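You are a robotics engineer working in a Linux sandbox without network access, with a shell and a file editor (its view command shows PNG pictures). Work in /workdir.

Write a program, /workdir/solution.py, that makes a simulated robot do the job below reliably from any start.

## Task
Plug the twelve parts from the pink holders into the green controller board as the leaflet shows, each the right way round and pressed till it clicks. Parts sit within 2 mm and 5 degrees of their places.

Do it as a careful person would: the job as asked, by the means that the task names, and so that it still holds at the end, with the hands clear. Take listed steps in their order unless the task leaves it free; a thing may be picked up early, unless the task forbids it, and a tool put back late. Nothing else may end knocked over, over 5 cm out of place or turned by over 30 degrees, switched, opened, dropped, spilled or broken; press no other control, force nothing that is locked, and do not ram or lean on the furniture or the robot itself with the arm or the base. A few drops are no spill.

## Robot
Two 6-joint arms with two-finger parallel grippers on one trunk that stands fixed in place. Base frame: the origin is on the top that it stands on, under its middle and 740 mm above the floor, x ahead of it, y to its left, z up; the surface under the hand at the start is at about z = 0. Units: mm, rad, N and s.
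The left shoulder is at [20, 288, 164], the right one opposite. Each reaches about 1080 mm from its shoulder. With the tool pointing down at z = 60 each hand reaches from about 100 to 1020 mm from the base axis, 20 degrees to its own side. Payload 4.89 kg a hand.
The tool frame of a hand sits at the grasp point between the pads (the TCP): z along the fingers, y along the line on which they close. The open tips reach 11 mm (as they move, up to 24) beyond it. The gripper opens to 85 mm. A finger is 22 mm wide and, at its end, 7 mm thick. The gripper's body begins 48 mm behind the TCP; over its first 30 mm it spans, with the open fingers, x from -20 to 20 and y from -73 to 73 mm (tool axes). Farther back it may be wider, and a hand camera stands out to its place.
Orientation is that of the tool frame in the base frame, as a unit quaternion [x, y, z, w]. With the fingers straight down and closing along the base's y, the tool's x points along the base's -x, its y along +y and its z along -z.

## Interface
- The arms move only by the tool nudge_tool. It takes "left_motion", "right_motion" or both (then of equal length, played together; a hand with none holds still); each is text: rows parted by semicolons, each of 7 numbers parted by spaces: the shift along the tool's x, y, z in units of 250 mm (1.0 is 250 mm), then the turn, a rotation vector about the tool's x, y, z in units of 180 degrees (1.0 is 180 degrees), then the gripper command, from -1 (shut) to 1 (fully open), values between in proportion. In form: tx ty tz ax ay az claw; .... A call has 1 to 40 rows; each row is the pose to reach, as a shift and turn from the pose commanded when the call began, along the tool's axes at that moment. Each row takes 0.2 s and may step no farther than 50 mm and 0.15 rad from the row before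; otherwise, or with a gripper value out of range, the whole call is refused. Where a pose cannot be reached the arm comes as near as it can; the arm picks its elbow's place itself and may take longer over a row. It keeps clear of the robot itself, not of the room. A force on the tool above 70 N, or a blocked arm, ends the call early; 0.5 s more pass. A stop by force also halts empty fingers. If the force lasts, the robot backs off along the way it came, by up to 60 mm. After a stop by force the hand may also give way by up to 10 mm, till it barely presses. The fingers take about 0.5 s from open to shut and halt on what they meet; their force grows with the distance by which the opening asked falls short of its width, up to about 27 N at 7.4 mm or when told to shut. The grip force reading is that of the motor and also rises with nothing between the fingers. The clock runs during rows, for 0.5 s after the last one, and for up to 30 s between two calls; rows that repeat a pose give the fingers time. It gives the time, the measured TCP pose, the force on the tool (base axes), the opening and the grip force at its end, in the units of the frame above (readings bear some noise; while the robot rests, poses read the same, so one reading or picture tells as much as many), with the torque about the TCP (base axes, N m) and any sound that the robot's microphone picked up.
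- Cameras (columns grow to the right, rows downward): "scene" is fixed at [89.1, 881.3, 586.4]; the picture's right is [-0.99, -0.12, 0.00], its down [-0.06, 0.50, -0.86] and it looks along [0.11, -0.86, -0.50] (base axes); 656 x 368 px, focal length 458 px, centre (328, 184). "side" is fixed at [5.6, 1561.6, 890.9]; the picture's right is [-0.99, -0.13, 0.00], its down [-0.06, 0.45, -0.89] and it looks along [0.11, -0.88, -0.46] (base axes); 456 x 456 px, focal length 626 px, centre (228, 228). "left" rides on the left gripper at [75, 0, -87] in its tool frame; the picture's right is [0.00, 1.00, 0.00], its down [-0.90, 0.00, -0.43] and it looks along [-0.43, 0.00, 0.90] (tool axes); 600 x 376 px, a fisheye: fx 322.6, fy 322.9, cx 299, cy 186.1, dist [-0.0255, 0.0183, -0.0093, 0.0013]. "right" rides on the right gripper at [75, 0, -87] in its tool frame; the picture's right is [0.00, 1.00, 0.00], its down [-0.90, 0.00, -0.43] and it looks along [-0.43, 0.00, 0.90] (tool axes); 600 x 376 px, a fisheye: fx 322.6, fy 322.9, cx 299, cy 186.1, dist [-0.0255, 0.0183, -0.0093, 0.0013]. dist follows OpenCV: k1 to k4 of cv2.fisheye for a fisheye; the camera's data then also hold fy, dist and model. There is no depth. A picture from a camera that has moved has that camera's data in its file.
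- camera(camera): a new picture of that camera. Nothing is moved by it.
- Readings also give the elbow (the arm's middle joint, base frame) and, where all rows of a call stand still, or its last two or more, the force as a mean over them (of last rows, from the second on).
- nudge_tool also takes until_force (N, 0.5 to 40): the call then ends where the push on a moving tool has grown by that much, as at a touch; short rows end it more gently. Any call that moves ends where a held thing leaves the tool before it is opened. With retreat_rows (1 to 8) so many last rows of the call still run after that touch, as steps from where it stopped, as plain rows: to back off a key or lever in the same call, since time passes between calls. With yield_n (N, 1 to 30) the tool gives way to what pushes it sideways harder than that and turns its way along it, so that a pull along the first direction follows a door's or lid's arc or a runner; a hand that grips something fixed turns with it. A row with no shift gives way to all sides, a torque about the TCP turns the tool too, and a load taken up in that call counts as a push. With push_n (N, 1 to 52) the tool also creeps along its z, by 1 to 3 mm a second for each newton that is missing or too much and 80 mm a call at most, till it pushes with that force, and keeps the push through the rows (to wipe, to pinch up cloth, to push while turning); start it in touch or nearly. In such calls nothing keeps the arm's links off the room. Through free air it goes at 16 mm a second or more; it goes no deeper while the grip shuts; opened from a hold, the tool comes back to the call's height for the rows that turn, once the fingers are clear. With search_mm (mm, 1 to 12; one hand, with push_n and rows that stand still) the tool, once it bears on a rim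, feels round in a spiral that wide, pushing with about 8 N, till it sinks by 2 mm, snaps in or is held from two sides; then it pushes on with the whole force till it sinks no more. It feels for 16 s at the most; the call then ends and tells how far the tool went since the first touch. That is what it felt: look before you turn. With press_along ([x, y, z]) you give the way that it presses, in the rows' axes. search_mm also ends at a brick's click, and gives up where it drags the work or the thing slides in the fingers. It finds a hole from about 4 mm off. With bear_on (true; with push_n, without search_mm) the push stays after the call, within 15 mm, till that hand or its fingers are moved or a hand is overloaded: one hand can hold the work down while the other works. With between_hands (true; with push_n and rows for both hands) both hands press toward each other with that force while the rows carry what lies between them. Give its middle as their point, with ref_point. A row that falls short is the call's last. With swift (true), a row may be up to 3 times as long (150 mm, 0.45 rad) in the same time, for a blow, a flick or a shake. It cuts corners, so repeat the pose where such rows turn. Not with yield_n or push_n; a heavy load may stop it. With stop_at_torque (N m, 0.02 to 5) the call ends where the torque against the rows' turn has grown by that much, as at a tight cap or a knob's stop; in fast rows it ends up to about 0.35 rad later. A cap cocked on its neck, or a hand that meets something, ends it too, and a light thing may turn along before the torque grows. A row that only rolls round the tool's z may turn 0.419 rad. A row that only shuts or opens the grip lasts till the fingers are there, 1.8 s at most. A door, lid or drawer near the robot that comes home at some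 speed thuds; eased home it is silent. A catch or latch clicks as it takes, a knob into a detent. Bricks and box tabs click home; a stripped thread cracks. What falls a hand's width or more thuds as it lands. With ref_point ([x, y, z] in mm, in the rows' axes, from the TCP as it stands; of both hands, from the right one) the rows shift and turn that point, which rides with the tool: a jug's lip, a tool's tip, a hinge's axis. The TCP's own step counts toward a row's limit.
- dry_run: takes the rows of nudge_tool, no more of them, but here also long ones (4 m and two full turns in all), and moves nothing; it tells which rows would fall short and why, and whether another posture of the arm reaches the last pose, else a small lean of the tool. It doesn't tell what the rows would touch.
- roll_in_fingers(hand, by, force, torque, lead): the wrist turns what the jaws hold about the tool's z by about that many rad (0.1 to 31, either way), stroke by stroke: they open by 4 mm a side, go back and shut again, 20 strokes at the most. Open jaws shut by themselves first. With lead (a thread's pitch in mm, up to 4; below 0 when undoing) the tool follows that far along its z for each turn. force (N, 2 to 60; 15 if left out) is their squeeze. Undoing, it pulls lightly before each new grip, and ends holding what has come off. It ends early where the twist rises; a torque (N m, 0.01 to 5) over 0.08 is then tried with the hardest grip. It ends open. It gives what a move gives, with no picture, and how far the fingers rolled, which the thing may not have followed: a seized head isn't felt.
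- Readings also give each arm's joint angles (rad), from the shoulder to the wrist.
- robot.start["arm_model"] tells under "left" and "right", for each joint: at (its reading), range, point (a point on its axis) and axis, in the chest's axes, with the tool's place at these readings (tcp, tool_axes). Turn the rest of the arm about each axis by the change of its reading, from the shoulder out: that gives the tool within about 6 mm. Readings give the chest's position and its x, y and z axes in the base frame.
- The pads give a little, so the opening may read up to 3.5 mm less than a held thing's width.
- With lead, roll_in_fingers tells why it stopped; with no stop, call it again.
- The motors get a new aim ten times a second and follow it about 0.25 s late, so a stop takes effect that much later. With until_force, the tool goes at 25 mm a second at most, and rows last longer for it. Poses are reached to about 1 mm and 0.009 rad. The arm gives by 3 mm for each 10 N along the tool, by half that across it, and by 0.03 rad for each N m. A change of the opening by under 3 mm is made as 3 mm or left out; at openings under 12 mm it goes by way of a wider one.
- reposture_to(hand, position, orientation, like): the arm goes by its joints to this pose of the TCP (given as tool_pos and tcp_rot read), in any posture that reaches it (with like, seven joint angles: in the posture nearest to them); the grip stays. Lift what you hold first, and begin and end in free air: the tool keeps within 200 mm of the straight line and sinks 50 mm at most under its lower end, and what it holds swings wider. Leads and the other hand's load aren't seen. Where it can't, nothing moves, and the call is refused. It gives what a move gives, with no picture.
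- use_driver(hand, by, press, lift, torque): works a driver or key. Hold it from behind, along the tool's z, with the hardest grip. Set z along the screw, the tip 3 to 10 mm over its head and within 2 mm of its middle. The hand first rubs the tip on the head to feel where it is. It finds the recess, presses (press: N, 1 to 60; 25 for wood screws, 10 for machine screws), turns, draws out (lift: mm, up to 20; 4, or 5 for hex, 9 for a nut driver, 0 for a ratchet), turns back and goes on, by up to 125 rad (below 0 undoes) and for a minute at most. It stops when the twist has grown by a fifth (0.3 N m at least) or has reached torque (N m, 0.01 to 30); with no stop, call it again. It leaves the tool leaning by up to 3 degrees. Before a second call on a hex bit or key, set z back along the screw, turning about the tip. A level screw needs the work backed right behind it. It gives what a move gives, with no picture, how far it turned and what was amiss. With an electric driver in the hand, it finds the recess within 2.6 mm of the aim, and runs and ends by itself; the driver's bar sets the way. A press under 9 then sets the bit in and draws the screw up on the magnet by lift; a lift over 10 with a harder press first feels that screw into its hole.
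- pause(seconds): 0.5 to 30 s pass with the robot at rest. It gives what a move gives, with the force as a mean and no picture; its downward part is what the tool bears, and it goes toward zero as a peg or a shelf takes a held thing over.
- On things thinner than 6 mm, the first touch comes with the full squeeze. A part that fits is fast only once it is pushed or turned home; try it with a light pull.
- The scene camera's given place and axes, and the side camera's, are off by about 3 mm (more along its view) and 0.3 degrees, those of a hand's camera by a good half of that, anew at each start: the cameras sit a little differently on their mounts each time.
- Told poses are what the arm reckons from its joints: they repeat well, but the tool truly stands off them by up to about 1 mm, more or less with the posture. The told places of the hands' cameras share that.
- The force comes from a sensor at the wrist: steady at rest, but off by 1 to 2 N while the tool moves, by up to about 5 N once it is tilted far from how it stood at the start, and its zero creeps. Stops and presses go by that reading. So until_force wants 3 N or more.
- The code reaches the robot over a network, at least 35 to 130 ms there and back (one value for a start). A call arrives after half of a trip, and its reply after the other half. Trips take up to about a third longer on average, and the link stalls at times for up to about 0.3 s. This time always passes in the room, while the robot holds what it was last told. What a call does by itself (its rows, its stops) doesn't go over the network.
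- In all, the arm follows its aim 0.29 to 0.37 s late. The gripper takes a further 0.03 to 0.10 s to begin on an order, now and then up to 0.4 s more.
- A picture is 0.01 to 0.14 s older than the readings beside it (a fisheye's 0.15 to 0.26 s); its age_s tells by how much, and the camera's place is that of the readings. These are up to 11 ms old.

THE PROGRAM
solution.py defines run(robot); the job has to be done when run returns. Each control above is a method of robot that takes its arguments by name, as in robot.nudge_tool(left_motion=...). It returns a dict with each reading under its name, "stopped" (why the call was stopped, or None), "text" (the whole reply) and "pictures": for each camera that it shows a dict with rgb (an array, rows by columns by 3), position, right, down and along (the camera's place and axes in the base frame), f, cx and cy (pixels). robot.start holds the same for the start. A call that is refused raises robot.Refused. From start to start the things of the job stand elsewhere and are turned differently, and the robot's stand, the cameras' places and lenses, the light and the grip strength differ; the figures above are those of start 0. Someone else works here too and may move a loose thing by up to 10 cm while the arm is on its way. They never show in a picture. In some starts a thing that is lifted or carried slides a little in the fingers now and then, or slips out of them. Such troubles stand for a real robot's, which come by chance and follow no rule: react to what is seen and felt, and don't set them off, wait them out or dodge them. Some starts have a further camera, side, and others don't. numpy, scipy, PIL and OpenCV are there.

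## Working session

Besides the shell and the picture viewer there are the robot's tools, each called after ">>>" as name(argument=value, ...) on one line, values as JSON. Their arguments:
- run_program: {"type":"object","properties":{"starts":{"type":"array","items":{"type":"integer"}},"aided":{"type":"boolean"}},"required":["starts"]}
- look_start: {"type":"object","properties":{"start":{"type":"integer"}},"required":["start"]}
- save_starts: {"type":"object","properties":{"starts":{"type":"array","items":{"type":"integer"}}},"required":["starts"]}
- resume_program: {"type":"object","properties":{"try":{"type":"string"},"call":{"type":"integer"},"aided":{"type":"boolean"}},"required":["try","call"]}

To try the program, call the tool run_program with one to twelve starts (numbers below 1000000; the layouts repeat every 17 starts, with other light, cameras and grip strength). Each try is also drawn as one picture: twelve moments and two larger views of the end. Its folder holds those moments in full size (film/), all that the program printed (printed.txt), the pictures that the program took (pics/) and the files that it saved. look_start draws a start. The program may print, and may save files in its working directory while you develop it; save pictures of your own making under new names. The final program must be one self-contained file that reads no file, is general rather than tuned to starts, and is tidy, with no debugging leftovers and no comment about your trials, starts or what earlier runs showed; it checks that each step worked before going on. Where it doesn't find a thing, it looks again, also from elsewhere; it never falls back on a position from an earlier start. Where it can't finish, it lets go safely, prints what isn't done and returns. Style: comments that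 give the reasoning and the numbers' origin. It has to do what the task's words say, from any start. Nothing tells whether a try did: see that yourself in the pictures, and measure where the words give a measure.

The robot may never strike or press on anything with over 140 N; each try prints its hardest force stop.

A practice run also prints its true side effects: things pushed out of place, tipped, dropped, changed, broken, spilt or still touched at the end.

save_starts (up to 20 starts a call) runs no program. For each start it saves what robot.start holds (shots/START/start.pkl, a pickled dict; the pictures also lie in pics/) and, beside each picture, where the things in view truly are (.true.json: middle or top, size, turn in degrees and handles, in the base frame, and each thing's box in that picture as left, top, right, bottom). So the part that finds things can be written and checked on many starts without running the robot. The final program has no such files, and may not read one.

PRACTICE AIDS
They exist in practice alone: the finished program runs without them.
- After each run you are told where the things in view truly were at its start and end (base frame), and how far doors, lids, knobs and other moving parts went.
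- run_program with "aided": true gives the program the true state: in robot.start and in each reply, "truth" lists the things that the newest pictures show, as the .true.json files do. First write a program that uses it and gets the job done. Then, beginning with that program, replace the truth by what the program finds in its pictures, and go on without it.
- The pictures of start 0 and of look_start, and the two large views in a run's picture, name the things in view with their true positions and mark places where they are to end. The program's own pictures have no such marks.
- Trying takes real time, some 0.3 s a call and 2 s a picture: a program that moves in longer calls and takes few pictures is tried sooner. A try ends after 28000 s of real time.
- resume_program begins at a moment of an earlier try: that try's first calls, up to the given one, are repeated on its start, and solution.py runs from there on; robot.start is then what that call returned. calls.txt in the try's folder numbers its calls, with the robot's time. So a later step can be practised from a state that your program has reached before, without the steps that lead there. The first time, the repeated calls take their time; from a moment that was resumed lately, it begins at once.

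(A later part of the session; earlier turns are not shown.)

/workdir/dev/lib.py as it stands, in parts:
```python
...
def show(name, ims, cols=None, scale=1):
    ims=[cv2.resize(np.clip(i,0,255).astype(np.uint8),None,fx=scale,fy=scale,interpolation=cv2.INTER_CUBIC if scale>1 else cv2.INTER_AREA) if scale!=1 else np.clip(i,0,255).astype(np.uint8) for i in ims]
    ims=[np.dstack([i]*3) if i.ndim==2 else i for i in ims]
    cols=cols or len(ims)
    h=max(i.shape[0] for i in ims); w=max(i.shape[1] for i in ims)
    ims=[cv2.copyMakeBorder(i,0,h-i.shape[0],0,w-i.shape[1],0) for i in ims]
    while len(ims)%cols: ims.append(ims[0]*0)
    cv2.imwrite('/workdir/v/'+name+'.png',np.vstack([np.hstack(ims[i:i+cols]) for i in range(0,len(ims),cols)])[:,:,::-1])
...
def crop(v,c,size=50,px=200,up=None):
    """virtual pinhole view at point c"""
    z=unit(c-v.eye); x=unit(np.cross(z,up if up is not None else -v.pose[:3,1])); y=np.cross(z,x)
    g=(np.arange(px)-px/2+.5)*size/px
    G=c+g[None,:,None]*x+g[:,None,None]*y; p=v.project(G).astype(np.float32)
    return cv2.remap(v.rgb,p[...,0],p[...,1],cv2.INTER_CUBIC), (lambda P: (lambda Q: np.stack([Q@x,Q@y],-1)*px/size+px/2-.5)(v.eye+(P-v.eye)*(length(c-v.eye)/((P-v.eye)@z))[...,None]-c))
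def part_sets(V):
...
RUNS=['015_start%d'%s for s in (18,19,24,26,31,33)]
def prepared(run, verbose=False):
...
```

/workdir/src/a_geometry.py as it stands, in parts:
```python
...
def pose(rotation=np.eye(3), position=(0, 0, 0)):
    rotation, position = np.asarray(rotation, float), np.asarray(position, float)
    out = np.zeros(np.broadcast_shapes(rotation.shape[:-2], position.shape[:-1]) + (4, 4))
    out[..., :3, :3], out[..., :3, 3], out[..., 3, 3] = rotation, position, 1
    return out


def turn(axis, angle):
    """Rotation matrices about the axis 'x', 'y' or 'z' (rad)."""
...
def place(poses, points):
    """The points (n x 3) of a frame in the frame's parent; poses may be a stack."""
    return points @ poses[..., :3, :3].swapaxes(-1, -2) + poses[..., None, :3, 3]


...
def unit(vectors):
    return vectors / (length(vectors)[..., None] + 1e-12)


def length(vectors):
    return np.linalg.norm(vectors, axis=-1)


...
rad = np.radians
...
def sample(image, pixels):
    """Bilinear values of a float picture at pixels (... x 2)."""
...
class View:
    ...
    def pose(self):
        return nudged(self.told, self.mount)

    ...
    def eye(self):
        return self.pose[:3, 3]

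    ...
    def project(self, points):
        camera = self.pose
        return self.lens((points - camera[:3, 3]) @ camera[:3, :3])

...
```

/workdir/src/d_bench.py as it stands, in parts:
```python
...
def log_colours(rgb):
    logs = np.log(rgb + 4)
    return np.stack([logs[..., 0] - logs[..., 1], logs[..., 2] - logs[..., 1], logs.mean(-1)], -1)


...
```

```bash
cd /workdir; cat src/d_bench.py src/e_board.py src/g_looking.py
```

```text
# ---------------------------------------------------------------- the bench as a whole

# Colours are compared as (log red/green, log blue/green, log brightness): shade changes only the last.
WOOD, PINK = np.array([0.23, -0.34, 4.75]), np.array([0.30, 0.04, 5.0])


def log_colours(rgb):
    logs = np.log(rgb + 4)
    return np.stack([logs[..., 0] - logs[..., 1], logs[..., 2] - logs[..., 1], logs.mean(-1)], -1)


def is_wood(colours):
    """Wood's hue, at the strength that its grain allows; the walls have less than half of it."""
    strength = colours[..., :2] @ WOOD[:2] / (WOOD[:2] @ WOOD[:2])
    return (strength > 0.66) & (strength < 1.5) & (length(colours[..., :2] - strength[..., None] * WOOD[:2]) < 0.09)


def is_pink(colours):
    return (length(colours[..., :2] - PINK[:2]) < 0.13) & (colours[..., 2] > 4.2)


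def is_green(colours):
    return (colours[..., 0] < -0.15) & (colours[..., 1] < 0.0)


def regions(mask, least=0):
    """The connected parts of a mask with at least so many cells, largest first."""
    count, labels, stats, _ = cv2.connectedComponentsWithStats(mask.astype(np.uint8), connectivity=4)
    sizes = stats[:, cv2.CC_STAT_AREA]
    return [labels == i for i in sorted(range(1, count), key=lambda i: -sizes[i]) if sizes[i] >= least]


def opened(mask, radius):
    return cv2.morphologyEx(mask.astype(np.uint8), cv2.MORPH_OPEN, disc(radius)) > 0


def closed(mask, radius):
    return cv2.morphologyEx(mask.astype(np.uint8), cv2.MORPH_CLOSE, disc(radius)) > 0


# As measured in pictures: the green board and the steel plate under it (half sizes and height), and a holder.
BOARD_TOP, BOARD_HALF, PLATE_HALF = 13.2, np.array([120.0, 80.0]), np.array([129.0, 87.0])
HOLDER_TOP, HOLDER_HALF = 10.0, np.array([85.0, 62.5])
MAP = Grid(4.0)


class Bench:
    """What all pictures so far show of the bench, cell by cell."""

    def __init__(self):
        self.seen, self.wood, self.pink, self.green = np.zeros((4,) + MAP.shape)
        self.board = None
        self.holders = []

    def add(self, view):
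        for height, test, count in ((0, is_wood, self.wood), (HOLDER_TOP, is_pink, self.pink),
                                    (BOARD_TOP, is_green, self.green)):
            points = MAP.points(height)
            pixels = view.project(points)
            # Near and steep views count most.
            weight = view.shows(pixels) * (unit(view.eye - points)[..., 2] > 0.4) * (400 / length(view.eye - points)) ** 4
            count += weight * test(sample(view.colours, pixels))
        self.seen += weight

    def rectangles(self, count, half):
        """Poses of the patches of one colour that are about as large as the rectangle, the likest first."""
        found = []
        for region in regions(opened(closed(count > 0.5 * self.seen, 3), 6), 2 * half.prod() / MAP.cell ** 2):
            centre, size, angle = cv2.minAreaRect(MAP.points()[region][:, :2].astype(np.float32))
            misfit = np.abs(np.sort(size) / np.sort(2 * half) - 1).max()
            if misfit < 0.25:
                found.append((misfit, pose(turn('z', rad(angle + 90 * (size[0] < size[1]))), (*centre, 0))))
        return [where for _, where in sorted(found, key=lambda entry: entry[0])]

    def footprint(self, where, half, grid=MAP):
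        return grid.fill(np.zeros(grid.shape, np.uint8), place(where, box((*-half, 0), (*half, 0))), 1) > 0

    def update(self):
        """Sorts the cells into bare bench (with the board, the holders and small things) and the rest."""
        self.holders = self.rectangles(self.pink, HOLDER_HALF)
        flat = opened(self.wood > 0.1 * self.seen, 1)
        for where, half in [(where, HOLDER_HALF) for where in self.holders] + [(self.board, PLATE_HALF)]:
            if where is not None:
                flat |= self.footprint(where, half + 8)
        flat = regions(closed(flat, 2))[0]
        self.flat = ~opened(~flat, 7)      # what is less than 60 mm across is taken for a part

    def room(self):
        """The walls stand where the wood ends. Behind the board, what isn't bench counts as leaflet."""
        x, y = MAP.points()[:, 0, 0], MAP.points()[0, :, 1]
        back_wall = x[self.flat.sum(1) > 80 / MAP.cell].max()
        right_wall = y[self.flat.sum(0) > 120 / MAP.cell].min()
        behind = 320 if self.board is None else self.board[0, 3] + 60
        # A leaflet leans back by 32 degrees from its lower edge; 1.8 is a little steeper than that.
        depth = np.cumsum(~self.flat & (x > behind)[:, None], 0) * MAP.cell
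        tall = np.where(self.flat, 0, np.minimum(1.8 * depth, LEAFLET_HEIGHT))
        return Room(back_wall, right_wall, ndimage.maximum_filter(tall, 3)[MAP.index(COARSE.points())])


def balance(view, cast=None):
    """Gives the view its colours, with the camera's cast and exposure taken out by way of the wood.

    Returns the cast, for later views of that camera that may show little wood.
    """
    colours = log_colours(view.smooth)
    some = colours[::4, ::4][view.clear[::4, ::4] > 0]
    if cast is None:
        cast = np.zeros(3)
        for _ in range(3):
            wood = some[is_wood(some - cast)]
            if len(wood) > 200:
                cast = np.median(wood, 0) - WOOD
    wood = some[is_wood(some - cast)]
    exposure = np.median(wood[:, 2]) - WOOD[2] if len(wood) > 500 else cast[2]
    view.colours = (colours - (cast[0], cast[1], exposure)).astype(np.float32)
    return cast


# ---------------------------------------------------------------- the board

def rectangle(width, depth, x=0.0, y=0.0, cut=0.0):
    """Corners, anticlockwise; `cut` takes off the corner at -x, -y, as the keys do."""
    w, d = width / 2, depth / 2
    corners = [(w, -d), (w, d), (-w, d)] + ([(-w, cut - d), (cut - w, -d)] if cut else [(-w, -d)])
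    return np.array(corners) + (x, y)


def circle(diameter, x=0.0, y=0.0, count=24, flat=None):
    """A polygon, anticlockwise; `flat` cuts it off that far below its middle."""
    half = 0.0 if flat is None else np.arccos(2 * flat / diameter)
    angles = np.linspace(half, 2 * np.pi - half, count + 1)[:count + (flat is not None)] - np.pi / 2
    return diameter / 2 * np.c_[np.cos(angles), np.sin(angles)] + (x, y)


def outward(outline):
    sides = unit(np.roll(outline, -1, 0) - outline)
    return np.c_[sides[:, 1], -sides[:, 0]]


def grown(outline, by):
    normals = outward(outline)
    before = np.roll(normals, 1, 0)
    return outline + by * (normals + before) / (1 + (normals * before).sum(1))[:, None]


def at_height(outline, z):
    return np.c_[outline, np.full(len(outline), z)]


def spread(start, end, spacing):
    """Points along a line, the ends left out."""
    count = max(1, round(length(end - start) / spacing))
    return start + (end - start) * (np.arange(count)[:, None] + 0.5) / count


# The plugs' outlines: the sockets' openings as measured in pictures, less the 0.3 mm of play on each side.
PLUGS = {'radio': rectangle(14, 26, cut=5.5), 'cpu': rectangle(28, 24, cut=5.5), 'display': rectangle(32, 20, cut=5.5),
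         'buzzer': circle(18, count=9, flat=5.6), 'tilt': rectangle(16, 16, cut=5.5),
         'motor': rectangle(16, 22, cut=5.5), 'fuse': rectangle(24, 3.2), 'relay': rectangle(23, 11, cut=4.2),
         'terminal': rectangle(18, 9, cut=3.4)}
# The sockets in the leaflet's order, in the board's frame (x to the right of its print, y up).
SOCKETS = [('radio', -87, 53), ('cpu', -29, 53), ('display', 29, 53), ('buzzer', 87, 53), ('tilt', -29, 3),
           ('knob', 29, 3), ('motor', -87, 3), ('motor', 87, 3), ('fuse', -29, -47), ('relay', 29, -47),
           ('terminal', -87, -47), ('terminal', 87, -47)]
RIM_TOP, PLAY, RIM_WIDTH = 20.1, 0.3, 2.5
SHAFT_TOP = 29.0      # the knob has no socket: it goes on a shaft that stands on a grey block of the rims' height


def rim_edges():
    """Points along both edges of the rims' tops, the directions in which the white ends, and their sockets."""
    points, normals, owners = [], [], []
    for index, (kind, x, y) in enumerate(SOCKETS):
        rings = ([(rectangle(17, 17), 1)] if kind == 'knob' else
                 [(grown(PLUGS[kind], PLAY), -1), (grown(PLUGS[kind], PLAY + RIM_WIDTH), 1)])
        for outline, sign in rings:
            corners = at_height(outline + (x, y), RIM_TOP)
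            for start, end, normal in zip(corners, np.roll(corners, -1, 0), at_height(outward(outline), 0)):
                line = spread(start, end, 3.0)
                points += list(line)
                normals += [sign * normal] * len(line)
                owners += [index] * len(line)
    return np.array(points), np.array(normals), np.array(owners)


RIM_POINTS, RIM_NORMALS, RIM_OWNERS = rim_edges()


def across(view, points, tangents):
    """The points' pixels, and the unit normals in the picture of the edges that run through them."""
    pixels, further = view.project(np.array([points, points + 0.1 * tangents]))
    along = unit(further - pixels)
    return pixels, np.c_[along[:, 1], -along[:, 0]]


def find_edges(view, pixels, normals, reach, step_of):
    """Looks along each normal for an edge within `reach` pixels, the strong and near rather than others.

    step_of turns the changes of colour along the way into the strength of the edge that is wanted.
    Returns how far off the edges are, and how clear (0 to 1).
    """
    offsets = np.arange(-np.ceil(reach) - 1.5, np.ceil(reach) + 1.6, 0.5)
    lines = pixels[:, None] + offsets[:, None] * normals[:, None]
    beside = normals[:, None, ::-1] * (1, -1)
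    colours = sample(view.smooth, np.array([lines - beside, lines, lines + beside])).mean(0)
    strength = step_of((colours[:, 4:] - colours[:, :-4]) / (colours[:, 2:-2].mean(-1, keepdims=True) + 40))
    before, here, after, offsets = strength[:, :-2], strength[:, 1:-1], strength[:, 2:], offsets[3:-3]
    clarity = np.where((here >= before) & (here > after), here.clip(0) ** 2 / (here ** 2 + 0.12 ** 2), 0)
    best = np.arange(len(pixels)), (np.sqrt(here.clip(0)) * clarity * np.exp(-(offsets / reach) ** 2)).argmax(1)
    fraction = (after - before)[best] / np.maximum((4 * (2 * here - before - after))[best], 1e-6)
    return offsets[best[1]] + fraction.clip(-0.25, 0.25), clarity[best]


def fit_edges(values, spreads, match, reaches):
    """Adjusts values so that a model's edges fall on the pictures'; a priori they are 0 +- spreads.

    match(values, reach) finds the edges. It returns a function that gives the model's distances from them
    for other values, and their weights. Returns the values and the share of edges that fit.
    """
    values, spreads = np.array(values, float), np.asarray(spreads, float)
    deltas = np.diag(np.minimum(spreads, 1) * 1e-3)
    for reach in reaches:
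        distances, weights = match(values, reach)
        first = distances(values)
        slopes = np.stack([(distances(values + delta) - first) / delta.sum() for delta in deltas], 1)
        step = np.zeros(len(values))
        for _ in range(4):
            left = first + slopes @ step
            weighted = slopes.T * weights / (1 + (left / (0.3 * reach)) ** 2) ** 2
            step = -np.linalg.solve(weighted @ slopes + np.diag(spreads ** -2), weighted @ first + values / spreads ** 2)
        values += step
    return values, (weights * np.exp(-left ** 2)).sum() / max(len(left), 1)


def match_rims(view, board, points, normals, reach):
    """The rim points that the view shows, each with the line in the picture that it belongs on."""
    seen = view.shows(view.project(place(board, points)))
    points, tangents = points[seen], np.cross(UP, normals[seen]) @ board[:3, :3].T
    pixels, normals = across(view, place(board, points), tangents)
    normals *= -1      # seen from above, this points away from the white
    offsets, weights = find_edges(view, pixels, normals, reach, lambda change: -change.mean(-1))
    return points, normals, (pixels * normals).sum(1) + offsets, weights


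def rough_board(view, guess):
    """Slides and turns the pattern of the rims about the guess, both ways round, till it lies on white."""
    grid = np.stack(np.meshgrid(np.arange(-150, 151), np.arange(-150, 151), RIM_TOP), -1)[:, :, 0]
    pixels = view.project(place(guess, grid))
    white = sample(view.smooth, pixels).min(-1)
    white = (view.shows(pixels) * (white - cv2.blur(white, (9, 9)))).astype(np.float32)
    best = []
    for angle in rad(np.add.outer((0, 180), np.arange(-8, 8.1, 1.0)).ravel()):
        pattern = np.zeros((261, 261), np.float32)
        middles = np.rint((RIM_POINTS - RIM_NORMALS * RIM_WIDTH / 2) @ turn('z', angle).T + 130).astype(int)
        pattern[middles[:, 1], middles[:, 0]] = 1
        _, score, _, (x, y) = cv2.minMaxLoc(cv2.matchTemplate(white, pattern, cv2.TM_CCORR))
        best.append((score, guess @ pose(turn('z', angle), (x - 20, y - 20, 0))))
    return max(best, key=lambda entry: entry[0])[1]


def fit_board(views, guess, spreads, mounts=(), use=slice(None), reaches=(4, 3, 2, 2, 1.5)):
    """The board's pose from its rims, and the share of them that fit. Also adjusts the camera mounts given.

    spreads: how far the guess may be off in x, y, z and about z.
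    """
    def apply(values):
        for mount, part in zip(mounts, values[4:].reshape(-1, 6)):
            mount[:] = part
        return guess @ pose(turn('z', values[3]), values[:3])

    def match(values, reach):
        board = apply(values)
        found = [match_rims(view, board, RIM_POINTS[use], RIM_NORMALS[use], reach) for view in views]

        def distances(trial):
            moved = apply(trial)
            return np.concatenate([(view.project(place(moved, points)) * normals).sum(1) - lines
                                   for view, (points, normals, lines, _) in zip(views, found)])

        # The arm's own errors are the same for all edges of a picture, so that these count as few.
        return distances, np.concatenate([entry[3] for entry in found]) * 0.2

    # The cameras sit about 1.5 mm and 0.17 degrees off their told poses.
    values, share = fit_edges(np.concatenate([np.zeros(4), *mounts]), [*spreads, *([1.2] * 3 + [0.003] * 3) * len(mounts)],
                              match, reaches)
    return apply(values), share / 0.2


# ---------------------------------------------------------------- choosing where to look from

def hidden_by_balls(eyes, points, balls, radii):
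    """For each eye and point: whether one of that eye's balls lies between them."""
    rays = points - eyes[:, None]
    centres = balls - eyes[:, None]
    along = unit(rays) @ centres.swapaxes(1, 2)
    miss = (centres ** 2).sum(-1)[:, None] - along ** 2
    return ((miss < radii ** 2) & (along > 0) & (along < length(rays)[..., None])).any(-1)


def viewpoints(arm, points, distances, tilt, avoid=()):
    """Tool poses from which the arm's camera sees the points, and their costs, the best first.

    Good is: all points in sight, near, about `tilt` off the vertical, not along the directions in `avoid`,
    and a short way for the arm.
    """
    cell, target = arm.cell, points.mean(0)
    # The target stands above the picture's middle, where the open fingers don't cover it.
    yaw, pitch, above, aside, distance = np.array(list(itertools.product(
        rad(np.arange(0, 360, 30)), rad([-30, -15, 0, 15, 30, 45]), rad([9, 21]), rad([-28, 0, 28]), distances))).T
    axes = turn('z', yaw) @ turn('y', pitch) @ DOWN
    rays = (axes @ CAMERA[:3, :3] @ turn('x', above) @ turn('y', aside))[..., 2]
    eyes = target - distance[:, None] * rays
    tools = pose(axes, eyes - axes @ CAMERA[:3, 3])
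    joints = joints_for(arm.side, tools)
    cost = (3 * np.log(distance / min(distances)) + ((np.arccos(-rays[:, 2]) - tilt) / rad(22)) ** 2
            + 0.5 * length(joints - arm.joints) + 0.5 * pitch ** 2)
    for direction in avoid:
        cost += 4 * np.exp(-(length(rays - direction) / 0.5) ** 2)
    keep = np.nonzero(arm.own_clearance(joints) > 0)[0]
    keep = keep[np.argsort(cost[keep])][:500]
    fingers = place(tools[keep], hand_points(85))
    keep = keep[(fingers[..., 2] > cell.room.far[FINE.index(fingers)]).all(-1)]
    parks = cell.parks_for(arm, joints[keep])
    keep, parks = keep[parks.any(1)], parks[parks.any(1)]
    if not len(keep):
        return []
    balls = np.concatenate([arm_balls(arm.side, joints[keep])[:, BALL_LINKS < 8],
                            arm_balls(-arm.side, PARKS[parks.argmax(1)]),
                            np.broadcast_to(POLE_BALLS[:, :3], (len(keep), len(POLE_BALLS), 3))], 1)
    radii = np.r_[BALL_RADII[BALL_LINKS < 8], BALL_RADII, POLE_BALLS[:, 3]] + 6
    in_sight = (arm.frame.shows(arm.frame.lens(place(inverse(tools[keep] @ CAMERA), points)))
                & ~hidden_by_balls(eyes[keep], points, balls, radii))
    cost = cost[keep] + 12 * (1 - in_sight.mean(1)) + 0.7 * ~parks[:, 0]
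    return [(cost[i], tools[keep[i]]) for i in np.argsort(cost)[:5] if in_sight[i].mean() > 0.4]
```

```bash
cd /workdir; cat dev/r_data.py dev/lib.py dev/r_log.py dev/truth.py dev/fake.py dev/build.py; ls runs; ls v | tail -30
```

```text
NAMES={'radio card':'radio','processor module':'cpu','display module':'display','buzzer':'buzzer','motor driver':'motor','tilt sensor':'tilt','speed knob':'knob','terminal block':'terminal','fuse':'fuse','relay':'relay'}
def run(robot):
    robot=Logged(robot); t0=time.time()
    try:
        cell=Cell(robot); bench=Bench(); things={}
        def note(r):
            for t in r.get('truth',[]) if isinstance(r.get('truth'),list) else r.get('truth',{}).get('things',[]):
                if t['name'] in NAMES: things[(t['name'],tuple(np.round(np.array(t['centre'][:2])/8)))]=t
        note(robot.start)
        for arm in cell.arms:
            v=View(robot.start['pictures'][arm.name])
            for b in finger_blocks(85): v.cover(place(arm.tool,b),5)
            arm.frame=v; arm.cast=balance(v); bench.add(v)
        v=View(robot.start['pictures']['scene']); cell.mask_robot(v); balance(v); bench.add(v)
        bench.update(); room=bench.room(); cell.room.back_wall=room.back_wall; cell.room.right_wall=room.right_wall
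        for arm in cell.arms:
            T=arm.tool; T[2,3]=max(T[2,3],350); arm.slide(T,40)
        def see(arms,points,distances,tilt,avoid=(),tag='',add=False):
            C=sorted([(c,i,T,arm) for arm in arms for i,(c,T) in enumerate(viewpoints(arm,points,distances,tilt,avoid))],key=lambda c:c[0])
            for c,_,T,arm in C[:3]:
                try:
                    cell.make_way(arm,joints_for(arm.side,T)[None]); arm.go(T)
                except Trouble as e:
                    print(tag,arm.name,T[:3,3].round(),joints_for(arm.side,T).round(2),e,[l for l in cell.readings['text'].split('\n') if 'reach' in l or 'short' in l]); continue
                robot.tag=tag; v=arm.look(); robot.tag=''; note(robot.log[-1][2]); balance(v,arm.cast)
                if add: bench.add(v)
                return arm,v
            print(tag,'no view'); return None,None
        def patch(x,y,dx,dy): return np.array([(x+a,y+b,10) for a in np.linspace(-dx,dx,5) for b in np.linspace(-dy,dy,5)])
        def refresh():
            R=[T for T in bench.rectangles(bench.green,BOARD_HALF) if T[0,3]<600]; bench.board=R[0] if R else None
            bench.update(); cell.room=bench.room()
        y=cell.room.right_wall+600
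        see(cell.arms,patch(370,y,130,300),[430,480,530],0,tag='over',add=True); refresh()
        bx,by=bench.board[:2,3]
        for arm,dys in zip(cell.arms,((340,110),(-110,-340))):
            for dx,dy in ((100,dys[0]),(100,dys[1]),(-150,dys[1]),(-150,dys[0])):
                if arm.name=='left' and by+dy<-250: arm=arm.other
                see([arm],patch(bx+dx,by+dy,110,130),[320,370,430],0,tag='survey',add=True); refresh()
        H=np.where(bench.flat,0,45).astype(np.float32)[MAP.index(FINE.points())]
        H=np.maximum(H,30*bench.footprint(bench.board,PLATE_HALF,FINE))
        for T in bench.holders: H=np.maximum(H,16*bench.footprint(T,HOLDER_HALF,FINE))
        parts=[]
        for t in things.values():
            if all(length(np.subtract(t['centre'],u['centre']))>5 for u in parts): parts.append(t)
        for t in parts:
            H=np.maximum(H,FINE.fill(np.zeros(FINE.shape,np.float32),box((-16,-16,0),(16,16,0))+t['centre'],t['foot_top_z'][1]))
        cell.room.set_heights(H.astype(np.float32))
        for arm in cell.arms:
            avoid=[]
            for k in range(3):
                yaws=[]
                a,v=see([arm],patch(bx,by,60,90),[190,230,280,350],0 if k==0 else rad(35),avoid,tag='board')
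                if v: avoid.append(unit(np.array([bx,by,10])-v.eye))
        rng=np.random.default_rng(1)
        for t in sorted(parts,key=lambda t:t['centre'][1]):
            c=np.array(t['centre'])+rng.normal(0,2,3); avoid=[]; arms=cell.arms
            for k in range(3):
                a,v=see(arms,c+box((-20,-20,-10),(20,20,12)),[125,140,160,190,230],0 if k==0 else rad(40),avoid,tag='part %s %d %d'%(NAMES[t['name']],*t['centre'][:2]))
                if v: avoid.append(unit(c-v.eye)); arms=[a]
        print(len(parts),'parts')
    finally:
        robot.save(); print('real',round(time.time()-t0),'sim',cell.readings['time_s'])
import glob, pickle, sys, time, os, re
for _f in sorted(glob.glob('/workdir/src/[a-y]_*.py')):
    exec(compile(open(_f).read(), _f, 'exec'))
np.set_printoptions(precision=2, suppress=True, linewidth=200)
sys.path.insert(0, '/workdir/dev')
def show(name, ims, cols=None, scale=1):
    ims=[cv2.resize(np.clip(i,0,255).astype(np.uint8),None,fx=scale,fy=scale,interpolation=cv2.INTER_CUBIC if scale>1 else cv2.INTER_AREA) if scale!=1 else np.clip(i,0,255).astype(np.uint8) for i in ims]
    ims=[np.dstack([i]*3) if i.ndim==2 else i for i in ims]
    cols=cols or len(ims)
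    h=max(i.shape[0] for i in ims); w=max(i.shape[1] for i in ims)
    ims=[cv2.copyMakeBorder(i,0,h-i.shape[0],0,w-i.shape[1],0) for i in ims]
    while len(ims)%cols: ims.append(ims[0]*0)
    cv2.imwrite('/workdir/v/'+name+'.png',np.vstack([np.hstack(ims[i:i+cols]) for i in range(0,len(ims),cols)])[:,:,::-1])
class Replay:
    """stands in for the robot: gives the readings of a log"""
    class Refused(Exception): pass
    def __init__(s,log): s.start=log[0][2]
def load_views(run, mounts=None):
    """(tag, arm, view, truth) for each picture of a logged run"""
    log=pickle.load(open(f'/workdir/runs/{run}/log.pkl','rb')); rob=Replay(log); cell=Cell(rob); out=[]
    for tag,k,r in log:
        if 'left_tool_pos' in r: cell.readings=r
        for name,pic in r.get('pictures',{}).items():
            if name in SIDES:
                arm=next(a for a in cell.arms if a.name==name)
                rob.camera=lambda camera,r=r: r
                v=arm.look(); v.tool=arm.tool; v.gap=arm.gap
            else:
                v=View(pic); cell.mask_robot(v)
            v.tag=tag; v.name=name; v.truth=r.get('truth'); out.append(v)
    return cell,out
def ortho(v,G):
    px=v.project(G); return sample(v.rgb,px), v.shows(px)&((G-v.eye)@v.pose[:3,2]>0)
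from truth import NAMES
def crop(v,c,size=50,px=200,up=None):
    """virtual pinhole view at point c"""
    z=unit(c-v.eye); x=unit(np.cross(z,up if up is not None else -v.pose[:3,1])); y=np.cross(z,x)
    g=(np.arange(px)-px/2+.5)*size/px
    G=c+g[None,:,None]*x+g[:,None,None]*y; p=v.project(G).astype(np.float32)
    return cv2.remap(v.rgb,p[...,0],p[...,1],cv2.INTER_CUBIC), (lambda P: (lambda Q: np.stack([Q@x,Q@y],-1)*px/size+px/2-.5)(v.eye+(P-v.eye)*(length(c-v.eye)/((P-v.eye)@z))[...,None]-c))
def part_sets(V):
    out={}
    for v in V:
        m=re.search(r'part (\w+) (-?\d+) (-?\d+)',v.tag)
        if m:
            c=np.array([float(m[2]),float(m[3])]); T=[t for t in v.truth if t['name'] in NAMES and length(t['centre'][:2]-c)<6]
            e=out.setdefault(m[0],[m[1],None,[]]); e[2].append(v)
            if T: e[1]=T[0]
    return [e for e in out.values() if e[1]]
RUNS=['015_start%d'%s for s in (18,19,24,26,31,33)]
def prepared(run, verbose=False):
    cell,V=load_views(run); b=Bench(); casts={}
    for v in V:
        if v.name=='side': continue
        casts[v.name]=balance(v,casts.get(v.name))
        if 'part' not in v.tag and 'board' not in v.tag: b.add(v)
    g=[T for T in b.rectangles(b.green,BOARD_HALF) if T[0,3]<600][0]
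    B=[v for v in V if 'board' in v.tag]; T=rough_board(min(B,key=lambda v:length(v.eye-g[:3,3])),g)
    B+=[v for v in V if 'survey' in v.tag]
    T,share=fit_board(B,T,(5,5,.3,.03),[a.mount for a in cell.arms],reaches=(5,4,3,2,2,1.5,1.5))
    if verbose:
        print(run,T[:3,3],np.degrees(np.arctan2(T[1,0],T[0,0])).round(2),round(share,2),*[a.mount*(1,1,1,57.3,57.3,57.3) for a in cell.arms])
        print('   ',*[ (lambda r:f'{v.name[0]} {offset(T,r[0])[[0,1]]} {r[1]:.2f}')(fit_board([v],T,(3,3,.01,.01))) for v in B[:6]])
    b.board=T; b.update(); return cell,V,b


import pickle, time
class Logged:
    """dev: records every call"""
    def __init__(s, robot):
        s.r=robot; s.start=robot.start; s.Refused=robot.Refused; s.log=[('start',{},dict(robot.start))]; s.tag=''
    def __getattr__(s, name):
        f=getattr(s.r,name)
        def call(**k):
            r=f(**k); s.log.append((name+':'+s.tag,k,dict(r))); return r
        return call
    def save(s): pickle.dump(s.log,open('log.pkl','wb'))
import json, glob, numpy as np
NAMES={'radio card':'radio','processor module':'cpu','display module':'display','buzzer':'buzzer','motor driver':'motor','tilt sensor':'tilt','speed knob':'knob','terminal block':'terminal','fuse':'fuse','relay':'relay'}
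def things(S):
    out=[]
    for f in glob.glob(f'/workdir/shots/{S}/pics/*.true.json'):
        for t in json.load(open(f))['things']:
            if not any(t['name']==u['name'] and t.get('centre')==u.get('centre') for u in out): out.append(t)
    return out
def parts(S): return [t for t in things(S) if t['name'] in NAMES]
if __name__=='__main__':
  for S in range(17):
    P=parts(S); s=[]
    for t in P:
        c=np.array(t['centre']); r=min(np.hypot(c[0]-60,c[1]-420),np.hypot(c[0]-60,c[1]+420))
        if r<250 or t['tilt'] or t['foot_top_z'][0]>1 or np.hypot(*c[:2])<150: s.append(f"{NAMES[t['name']]}({c[0]:.0f},{c[1]:.0f}) r{r:.0f} t{t['tilt']} z{t['foot_top_z'][0]:.0f}")
    print(S,len(P),'; '.join(s))
    print('    ',[(t['name'][:10],t['centre'][:2],t['yaw']) for t in things(S) if 'older' in t['name'] or 'controller' in t['name']])
exec(open('/workdir/solution.py').read())
np.set_printoptions(precision=2, suppress=True, linewidth=200)
class Fake:
    class Refused(Exception): pass
    def __init__(s,S):
        s.start=pickle.load(open(f'/workdir/shots/{S}/start.pkl','rb')); import truth; s.start['truth']=truth.things(S); s.r=dict(s.start); s.n=0
    def nudge_tool(s,**k):
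        s.r=dict(s.r); s.n+=1
        for h,side in SIDES.items():
            if h+'_motion' in k:
                rows=np.array([r.split() for r in k[h+'_motion'].split(';')],float); assert len(rows)<=40
                T0=pose(Rotation.from_quat(s.r[h+'_tcp_rot']).as_matrix(),s.r[h+'_tool_pos']); Tp=T0
                for r in rows:
                    T=nudged(T0,r[:6]*(250,250,250,np.pi,np.pi,np.pi)); d=offset(Tp,T); assert length(d[:3])<50 and length(d[3:])<.15,d; Tp=T
                s.r[h+'_tool_pos']=T[:3,3]; s.r[h+'_tcp_rot']=Rotation.from_matrix(T[:3,:3]).as_quat(); s.r[h+'_joint angles']=np.insert(joints_for(side,T),2,0)
                s.r[h+'_finger_gap']=(rows[-1,6]+1)*42.5; s.r['time_s']+=len(rows)*.2+.5
        return s.r
    def camera(s,camera): return {'pictures':s.start['pictures']}
if __name__=='__main__':
    import sys,os; os.chdir('/tmp')
    for S in sys.argv[1:]: run(Fake(S))
import glob, sys
# usage: build.py [extra dev file ...]  -> solution.py
parts=[open(f).read() for f in sorted(glob.glob('/workdir/src/[a-z]_*.py')) if len(sys.argv)==1 or not f.split('/')[-1].startswith('z_')]
parts+=[open(f).read() for f in sys.argv[1:]]
open('/workdir/solution.py','w').write(''.join(parts))
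002_start1
003_start0
004_start0
006_start17
007_start4
008_start4
009_start4
010_start4
011_start4
012_start4
013_start10
014_start10
014_start14
014_start2
015_start18
015_start19
015_start24
015_start26
015_start31
015_start33
016_start19
016_start2
016_start36
a.png
b.png
board_views.pkl
dry.pkl
```

```bash
cd /workdir; cat > dev/t1.py <<'E'
from lib import *
ims=[]
run=RUNS[int(sys.argv[1])]
cell,V,b=prepared(run,True)
for kind,t,views in part_sets(V):
    print(kind,t['centre'],t['size'],t['yaw'],t['tilt'],t['foot_top_z'],[round(length(v.eye-t['centre'])) for v in views])
    for v in (views+views[:1]*3)[:3]:
        ims.append(crop(v,np.array(t['centre']),56,200)[0])
show('a',ims,9)
E
cd dev; python t1.py 0
```

```text
015_start18 [310.39 -90.6   -0.05] -90.09 0.48 [-0.65  1.03 -0.63  0.06  0.02 -0.06] [-0.28 -1.15  0.11  0.09  0.13  0.03]
    l [ 0.33 -0.  ] 0.52 l [0.19 0.06] 0.52 l [-0.1  -0.03] 0.55 r [-0.05 -0.05] 0.50 r [-0.02  0.64] 0.52 r [0.06 0.48] 0.52
terminal [299.0, -512.0, 11.0] [24.0, 15.0, 22.0] 84.0 0 [0.0, 22.0] [127, 126, 127]
relay [201.0, -394.0, 14.0] [29.0, 17.0, 28.0] 179.0 0 [0.0, 29.0] [142]
knob [388.0, -265.0, 9.0] [22.0, 22.0, 17.0] 108.0 0 [0.0, 17.0] [141, 127, 126]
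display [261.0, -235.0, 13.0] [38.0, 26.0, 20.0] 151.0 18 [-1.0, 26.0] [128, 127, 127]
motor [165.0, -144.0, 12.0] [22.0, 28.0, 24.0] 129.0 0 [0.0, 24.0] [125, 125, 125]
buzzer [145.0, -76.0, 12.0] [24.0, 24.0, 20.0] 77.0 91 [-4.0, 28.0] [141, 127, 127]
tilt [111.0, -45.0, 8.0] [22.0, 22.0, 16.0] -112.0 0 [0.0, 16.0] [141, 126, 127]
radio [260.0, 50.0, 12.0] [20.0, 32.0, 19.0] 179.0 12 [-1.0, 25.0] [127, 127, 129]
motor [365.0, 65.0, 12.0] [22.0, 28.0, 24.0] 108.0 63 [-3.0, 28.0] [141, 122, 126]
cpu [501.0, 150.0, 8.0] [34.0, 30.0, 16.0] 115.0 0 [0.0, 16.0] [128, 127, 127]
terminal [145.0, 217.0, 11.0] [24.0, 15.0, 22.0] -119.0 0 [0.0, 22.0] [127, 130, 129]
fuse [181.0, 311.0, 13.0] [29.0, 9.0, 27.0] 46.0 0 [0.0, 27.0] [144, 146, 144]
```

View /workdir/v/a.png

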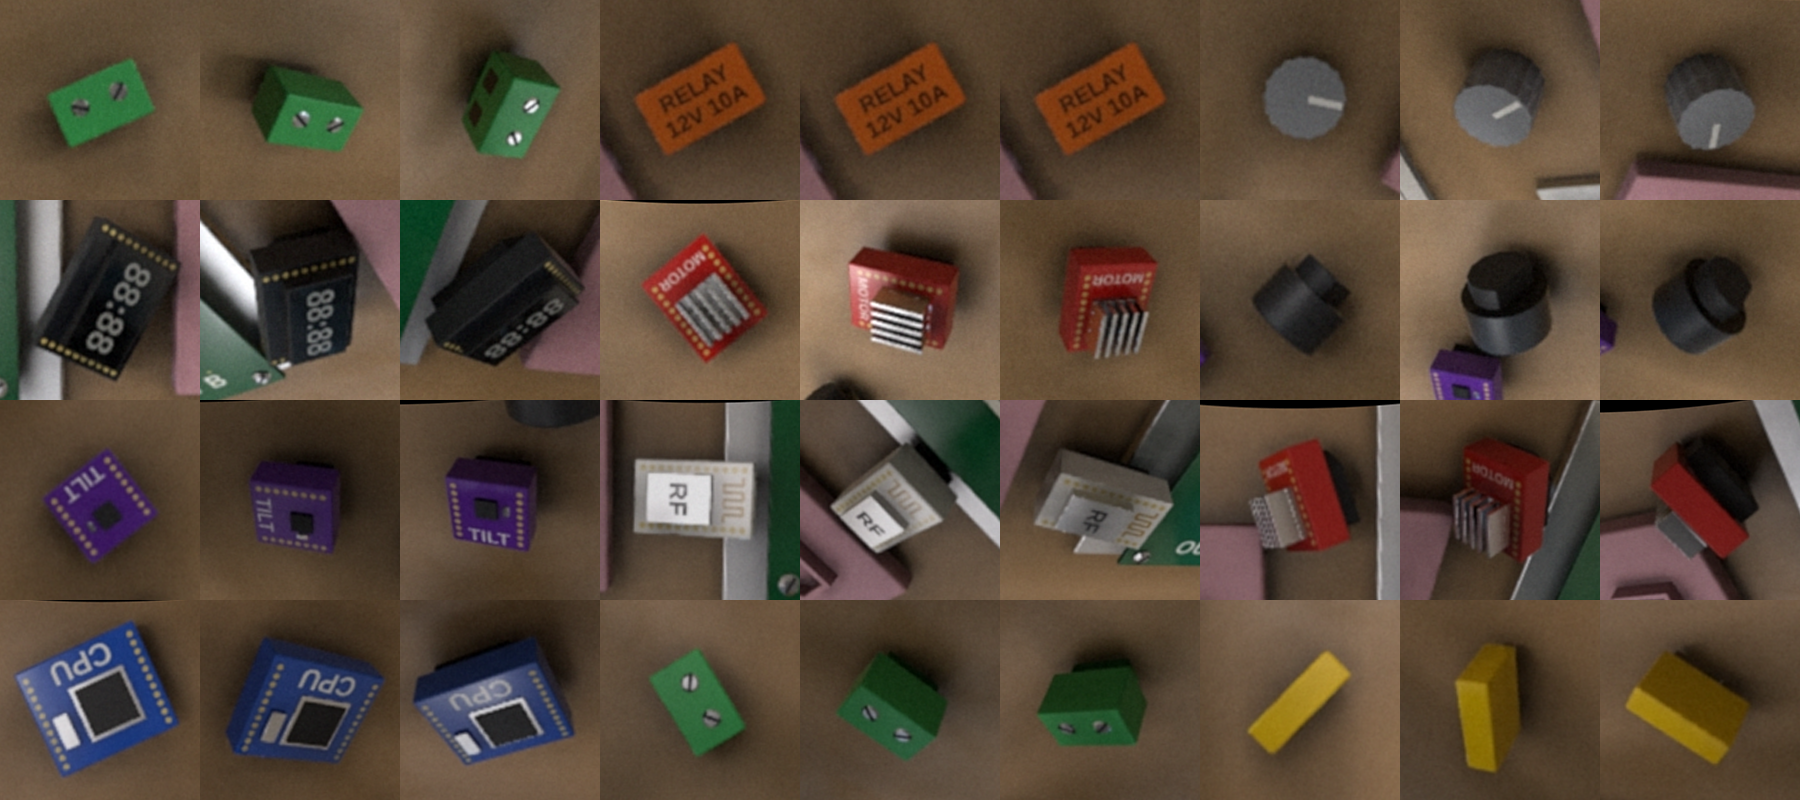

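View /workdir/start0/pics/000_scene.png

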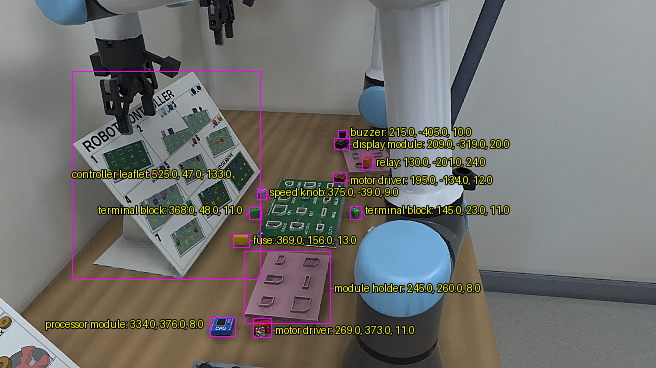

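```bash
cd /workdir; cat > dev/t2.py <<'E'
from lib import *
D=[]
for run in RUNS:
    cell,V,b=prepared(run,True)
    for kind,t,views in part_sets(V):
        D.append((run,kind,t,views))
    pickle.dump(([(kind,t,views) for r,kind,t,views in D if r==run],[v for v in V if 'part' not in v.tag and v.name!='side'],b),open(f'/tmp/{run}.pkl','wb'))
    D=[]
E
cd dev; python t2.py; ls -la /tmp/*.pkl; cat > t3.py <<'E'
from lib import *
import collections
C=collections.defaultdict(list)
for run in RUNS:
    for kind,t,views in pickle.load(open(f'/tmp/{run}.pkl','rb'))[0]:
        if t['tilt']>2: print(run,kind,t['tilt'],t['foot_top_z'],len(views)); continue
        T=pose(turn('z',rad(t['yaw'])),t['centre']); s=np.array(t['size'])
        for v in views:
            for ax in (0,1):
                for sg in (-1,1):
                    n=np.eye(3)[ax]*sg
                    if unit(v.eye-T[:3,3])@(T[:3,:3]@n)>.3:
                        p=n*s/2+(0,0,11-s[2]/2 if kind not in('fuse','relay','terminal') else 5)
                        C[kind].append(sample(v.colours,v.project(place(T,p[None])))[0])
for k,c in C.items(): c=np.array(c); print(k,len(c),np.median(c,0),np.percentile(c,10,0),np.percentile(c,90,0))
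E
python t3.py
```

```text
015_start18 [310.39 -90.6   -0.05] -90.09 0.48 [-0.65  1.03 -0.63  0.06  0.02 -0.06] [-0.28 -1.15  0.11  0.09  0.13  0.03]
    l [ 0.33 -0.  ] 0.52 l [0.19 0.06] 0.52 l [-0.1  -0.03] 0.55 r [-0.05 -0.05] 0.50 r [-0.02  0.64] 0.52 r [0.06 0.48] 0.52
015_start19 [ 309.73 -490.28   -0.08] -90.02 0.5 [ 0.65  1.11 -1.9  -0.11 -0.01 -0.05] [ 1.28 -0.4   1.63  0.12  0.12  0.15]
    l [ 0.08 -0.28] 0.48 l [-0.15  0.03] 0.54 l [0.3  0.04] 0.53 r [0.05 0.4 ] 0.56 r [0.03 0.01] 0.64 r [ 0.09 -0.06] 0.63
015_start24 [309.75 -90.22  -0.25] -90.13 0.47 [-0.03  1.91 -0.29 -0.09 -0.04 -0.05] [ 1.04 -0.61 -0.88  0.01  0.02  0.09]
    l [-0.01  0.76] 0.64 l [-0.02 -0.14] 0.61 l [ 0.07 -0.23] 0.62 r [0.02 0.06] 0.41 r [0.1  0.23] 0.47 r [0.15 0.57] 0.47
015_start26 [260.13 -39.6    0.06] -90.09 0.54 [-0.21  0.11  1.21  0.11 -0.01 -0.06] [ 2.09 -1.61  1.82  0.01  0.17  0.15]
    l [0.03 0.09] 0.66 l [-0.1  -0.06] 0.65 l [-0.04 -0.22] 0.67 r [0.21 0.02] 0.48 r [ 0.4  -0.06] 0.61 r [-0.44 -0.09] 0.58
015_start31 [311.48 -89.69  -0.07] -90.02 0.55 [ 0.26  0.7   3.01  0.06 -0.02  0.07] [ 0.08  0.27 -2.58 -0.01  0.06  0.07]
    l [-0.04  0.08] 0.54 l [ 0.04 -0.41] 0.56 l [ 0.11 -0.13] 0.58 r [ 0.16 -0.05] 0.61 r [-0.14  0.22] 0.67 r [0.13 0.04] 0.64
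015_start33 [311.33 -40.36   0.05] -89.99 0.53 [ 0.12  0.65 -0.99  0.02  0.03  0.04] [-1.04 -0.61  2.39  0.03  0.2  -0.06]
    l [0.65 0.07] 0.61 l [ 0.45 -0.11] 0.66 l [-0.07  0.15] 0.65 r [-0.02 -0.05] 0.52 r [0.05 0.64] 0.55 r [-0.55 -0.05] 0.55
-rw-r--r-- 1 agent agent 439780048 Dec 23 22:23 /tmp/015_start18.pkl
-rw-r--r-- 1 agent agent 406377713 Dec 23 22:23 /tmp/015_start19.pkl
-rw-r--r-- 1 agent agent 439778783 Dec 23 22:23 /tmp/015_start24.pkl
-rw-r--r-- 1 agent agent 456478802 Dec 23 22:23 /tmp/015_start26.pkl
-rw-r--r-- 1 agent agent 456479989 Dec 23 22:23 /tmp/015_start31.pkl
-rw-r--r-- 1 agent agent 448129882 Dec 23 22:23 /tmp/015_start33.pkl
-rw-r--r-- 1 agent agent   2764541 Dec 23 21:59 /tmp/log.pkl
015_start18 display 18 [-1.0, 26.0] 3
015_start18 buzzer 91 [-4.0, 28.0] 3
015_start18 radio 12 [-1.0, 25.0] 3
015_start18 motor 63 [-3.0, 28.0] 3
015_start19 buzzer 91 [-4.0, 28.0] 3
015_start19 terminal 90 [0.0, 24.0] 3
015_start19 radio 90 [0.0, 20.0] 3
015_start24 relay 90 [0.0, 17.0] 3
015_start24 display 63 [-3.0, 29.0] 3
015_start24 buzzer 91 [-4.0, 28.0] 3
015_start26 radio 52 [-4.0, 30.0] 3
015_start31 buzzer 180 [0.0, 21.0] 3
015_start31 motor 63 [-3.0, 33.0] 3
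015_start31 terminal 180 [0.0, 22.0] 3
015_start33 buzzer 91 [-4.0, 28.0] 3
015_start33 knob 90 [-4.0, 26.0] 3
015_start33 cpu 28 [-2.0, 27.0] 3
terminal 28 [-0.63 -0.76  3.96] [-0.75 -0.89  3.75] [-0.37 -0.63  4.18]
knob 17 [ 0.08 -0.03  4.32] [ 0.03 -0.15  4.14] [0.15 0.02 4.6 ]
motor 28 [ 1.26 -0.33  3.79] [ 0.84 -0.5   3.5 ] [ 1.36 -0.2   4.12]
tilt 14 [0.57 0.75 3.88] [0.47 0.54 3.77] [0.61 0.88 4.17]
cpu 14 [-0.24  0.56  4.01] [-0.35  0.46  3.73] [-0.12  0.65  4.13]
fuse 16 [ 0.28 -2.15  3.91] [ 0.23 -2.45  3.63] [ 0.32 -1.67  4.3 ]
display 12 [ 0.2  -0.2   3.58] [ 0.15 -0.36  3.42] [ 0.23 -0.14  3.83]
relay 10 [ 0.74 -1.21  4.02] [ 0.71 -1.33  3.89] [ 0.82 -1.1   4.33]
radio 9 [ 0.08 -0.13  4.54] [ 0.04 -0.19  4.31] [ 0.12 -0.06  4.84]
buzzer 3 [ 0.22 -0.29  3.44] [ 0.19 -0.32  3.31] [ 0.24 -0.25  3.54]
```

```bash
rm /tmp/015_*.pkl; cd /workdir; ls src dev; cat > dev/t2.py <<'E'
from lib import *
def slim(v):
    v.rgb=v.rgb.astype(np.uint8); v.cast=v.colours[0,0]-log_colours(v.smooth)[0,0]; del v.smooth, v.colours; return v
for run in RUNS:
    cell,V,b=prepared(run)
    V=[slim(v) for v in V if v.name!='side']
    pickle.dump((part_sets(V),[v for v in V if 'part' not in v.tag],b),open(f'/tmp/{run}.pkl','wb'))
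E
cat >> dev/lib.py <<'E'
def fatten(v):
    if not hasattr(v,'smooth'):
        v.rgb=v.rgb.astype(np.float32); v.smooth=cv2.GaussianBlur(v.rgb,(0,0),0.7); v.colours=(log_colours(v.smooth)+v.cast).astype(np.float32)
    return v
def dataset(run):
    return pickle.load(open(f'/tmp/{run}.pkl','rb'))
E
cd dev; python t2.py; ls -la /tmp/*.pkl
cat > t3.py <<'E'
from lib import *
ims=[]
for run in RUNS:
    for kind,t,views in dataset(run)[0]:
        if t['tilt']>40:
            for v in views: ims.append(crop(fatten(v),np.array(t['centre']),48,200)[0])
show('a',ims,9)
E
python t3.py
```

```text
dev:
build.py
fake.py
lib.py
logm.py
mont.py
r_data.py
r_dry.py
r_log.py
r_survey.py
t1.py
t2.py
t3.py
t4.py
t5.py
t6.py
t7.py
t8.py
t_board.py
t_board2.py
t_board3.py
t_kin.py
truth.py
x_base.py
x_cam.py
x_kin.py

src:
a_geometry.py
b_body.py
c_motion.py
d_bench.py
e_board.py
g_looking.py
-rw-r--r-- 1 agent agent 52125742 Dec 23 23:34 /tmp/015_start18.pkl
-rw-r--r-- 1 agent agent 48502934 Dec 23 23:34 /tmp/015_start19.pkl
-rw-r--r-- 1 agent agent 52124585 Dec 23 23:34 /tmp/015_start24.pkl
-rw-r--r-- 1 agent agent 53934892 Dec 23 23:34 /tmp/015_start26.pkl
-rw-r--r-- 1 agent agent 53935959 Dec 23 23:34 /tmp/015_start31.pkl
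-rw-r--r-- 1 agent agent 53030708 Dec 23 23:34 /tmp/015_start33.pkl
-rw-r--r-- 1 agent agent  2764541 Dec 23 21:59 /tmp/log.pkl
```

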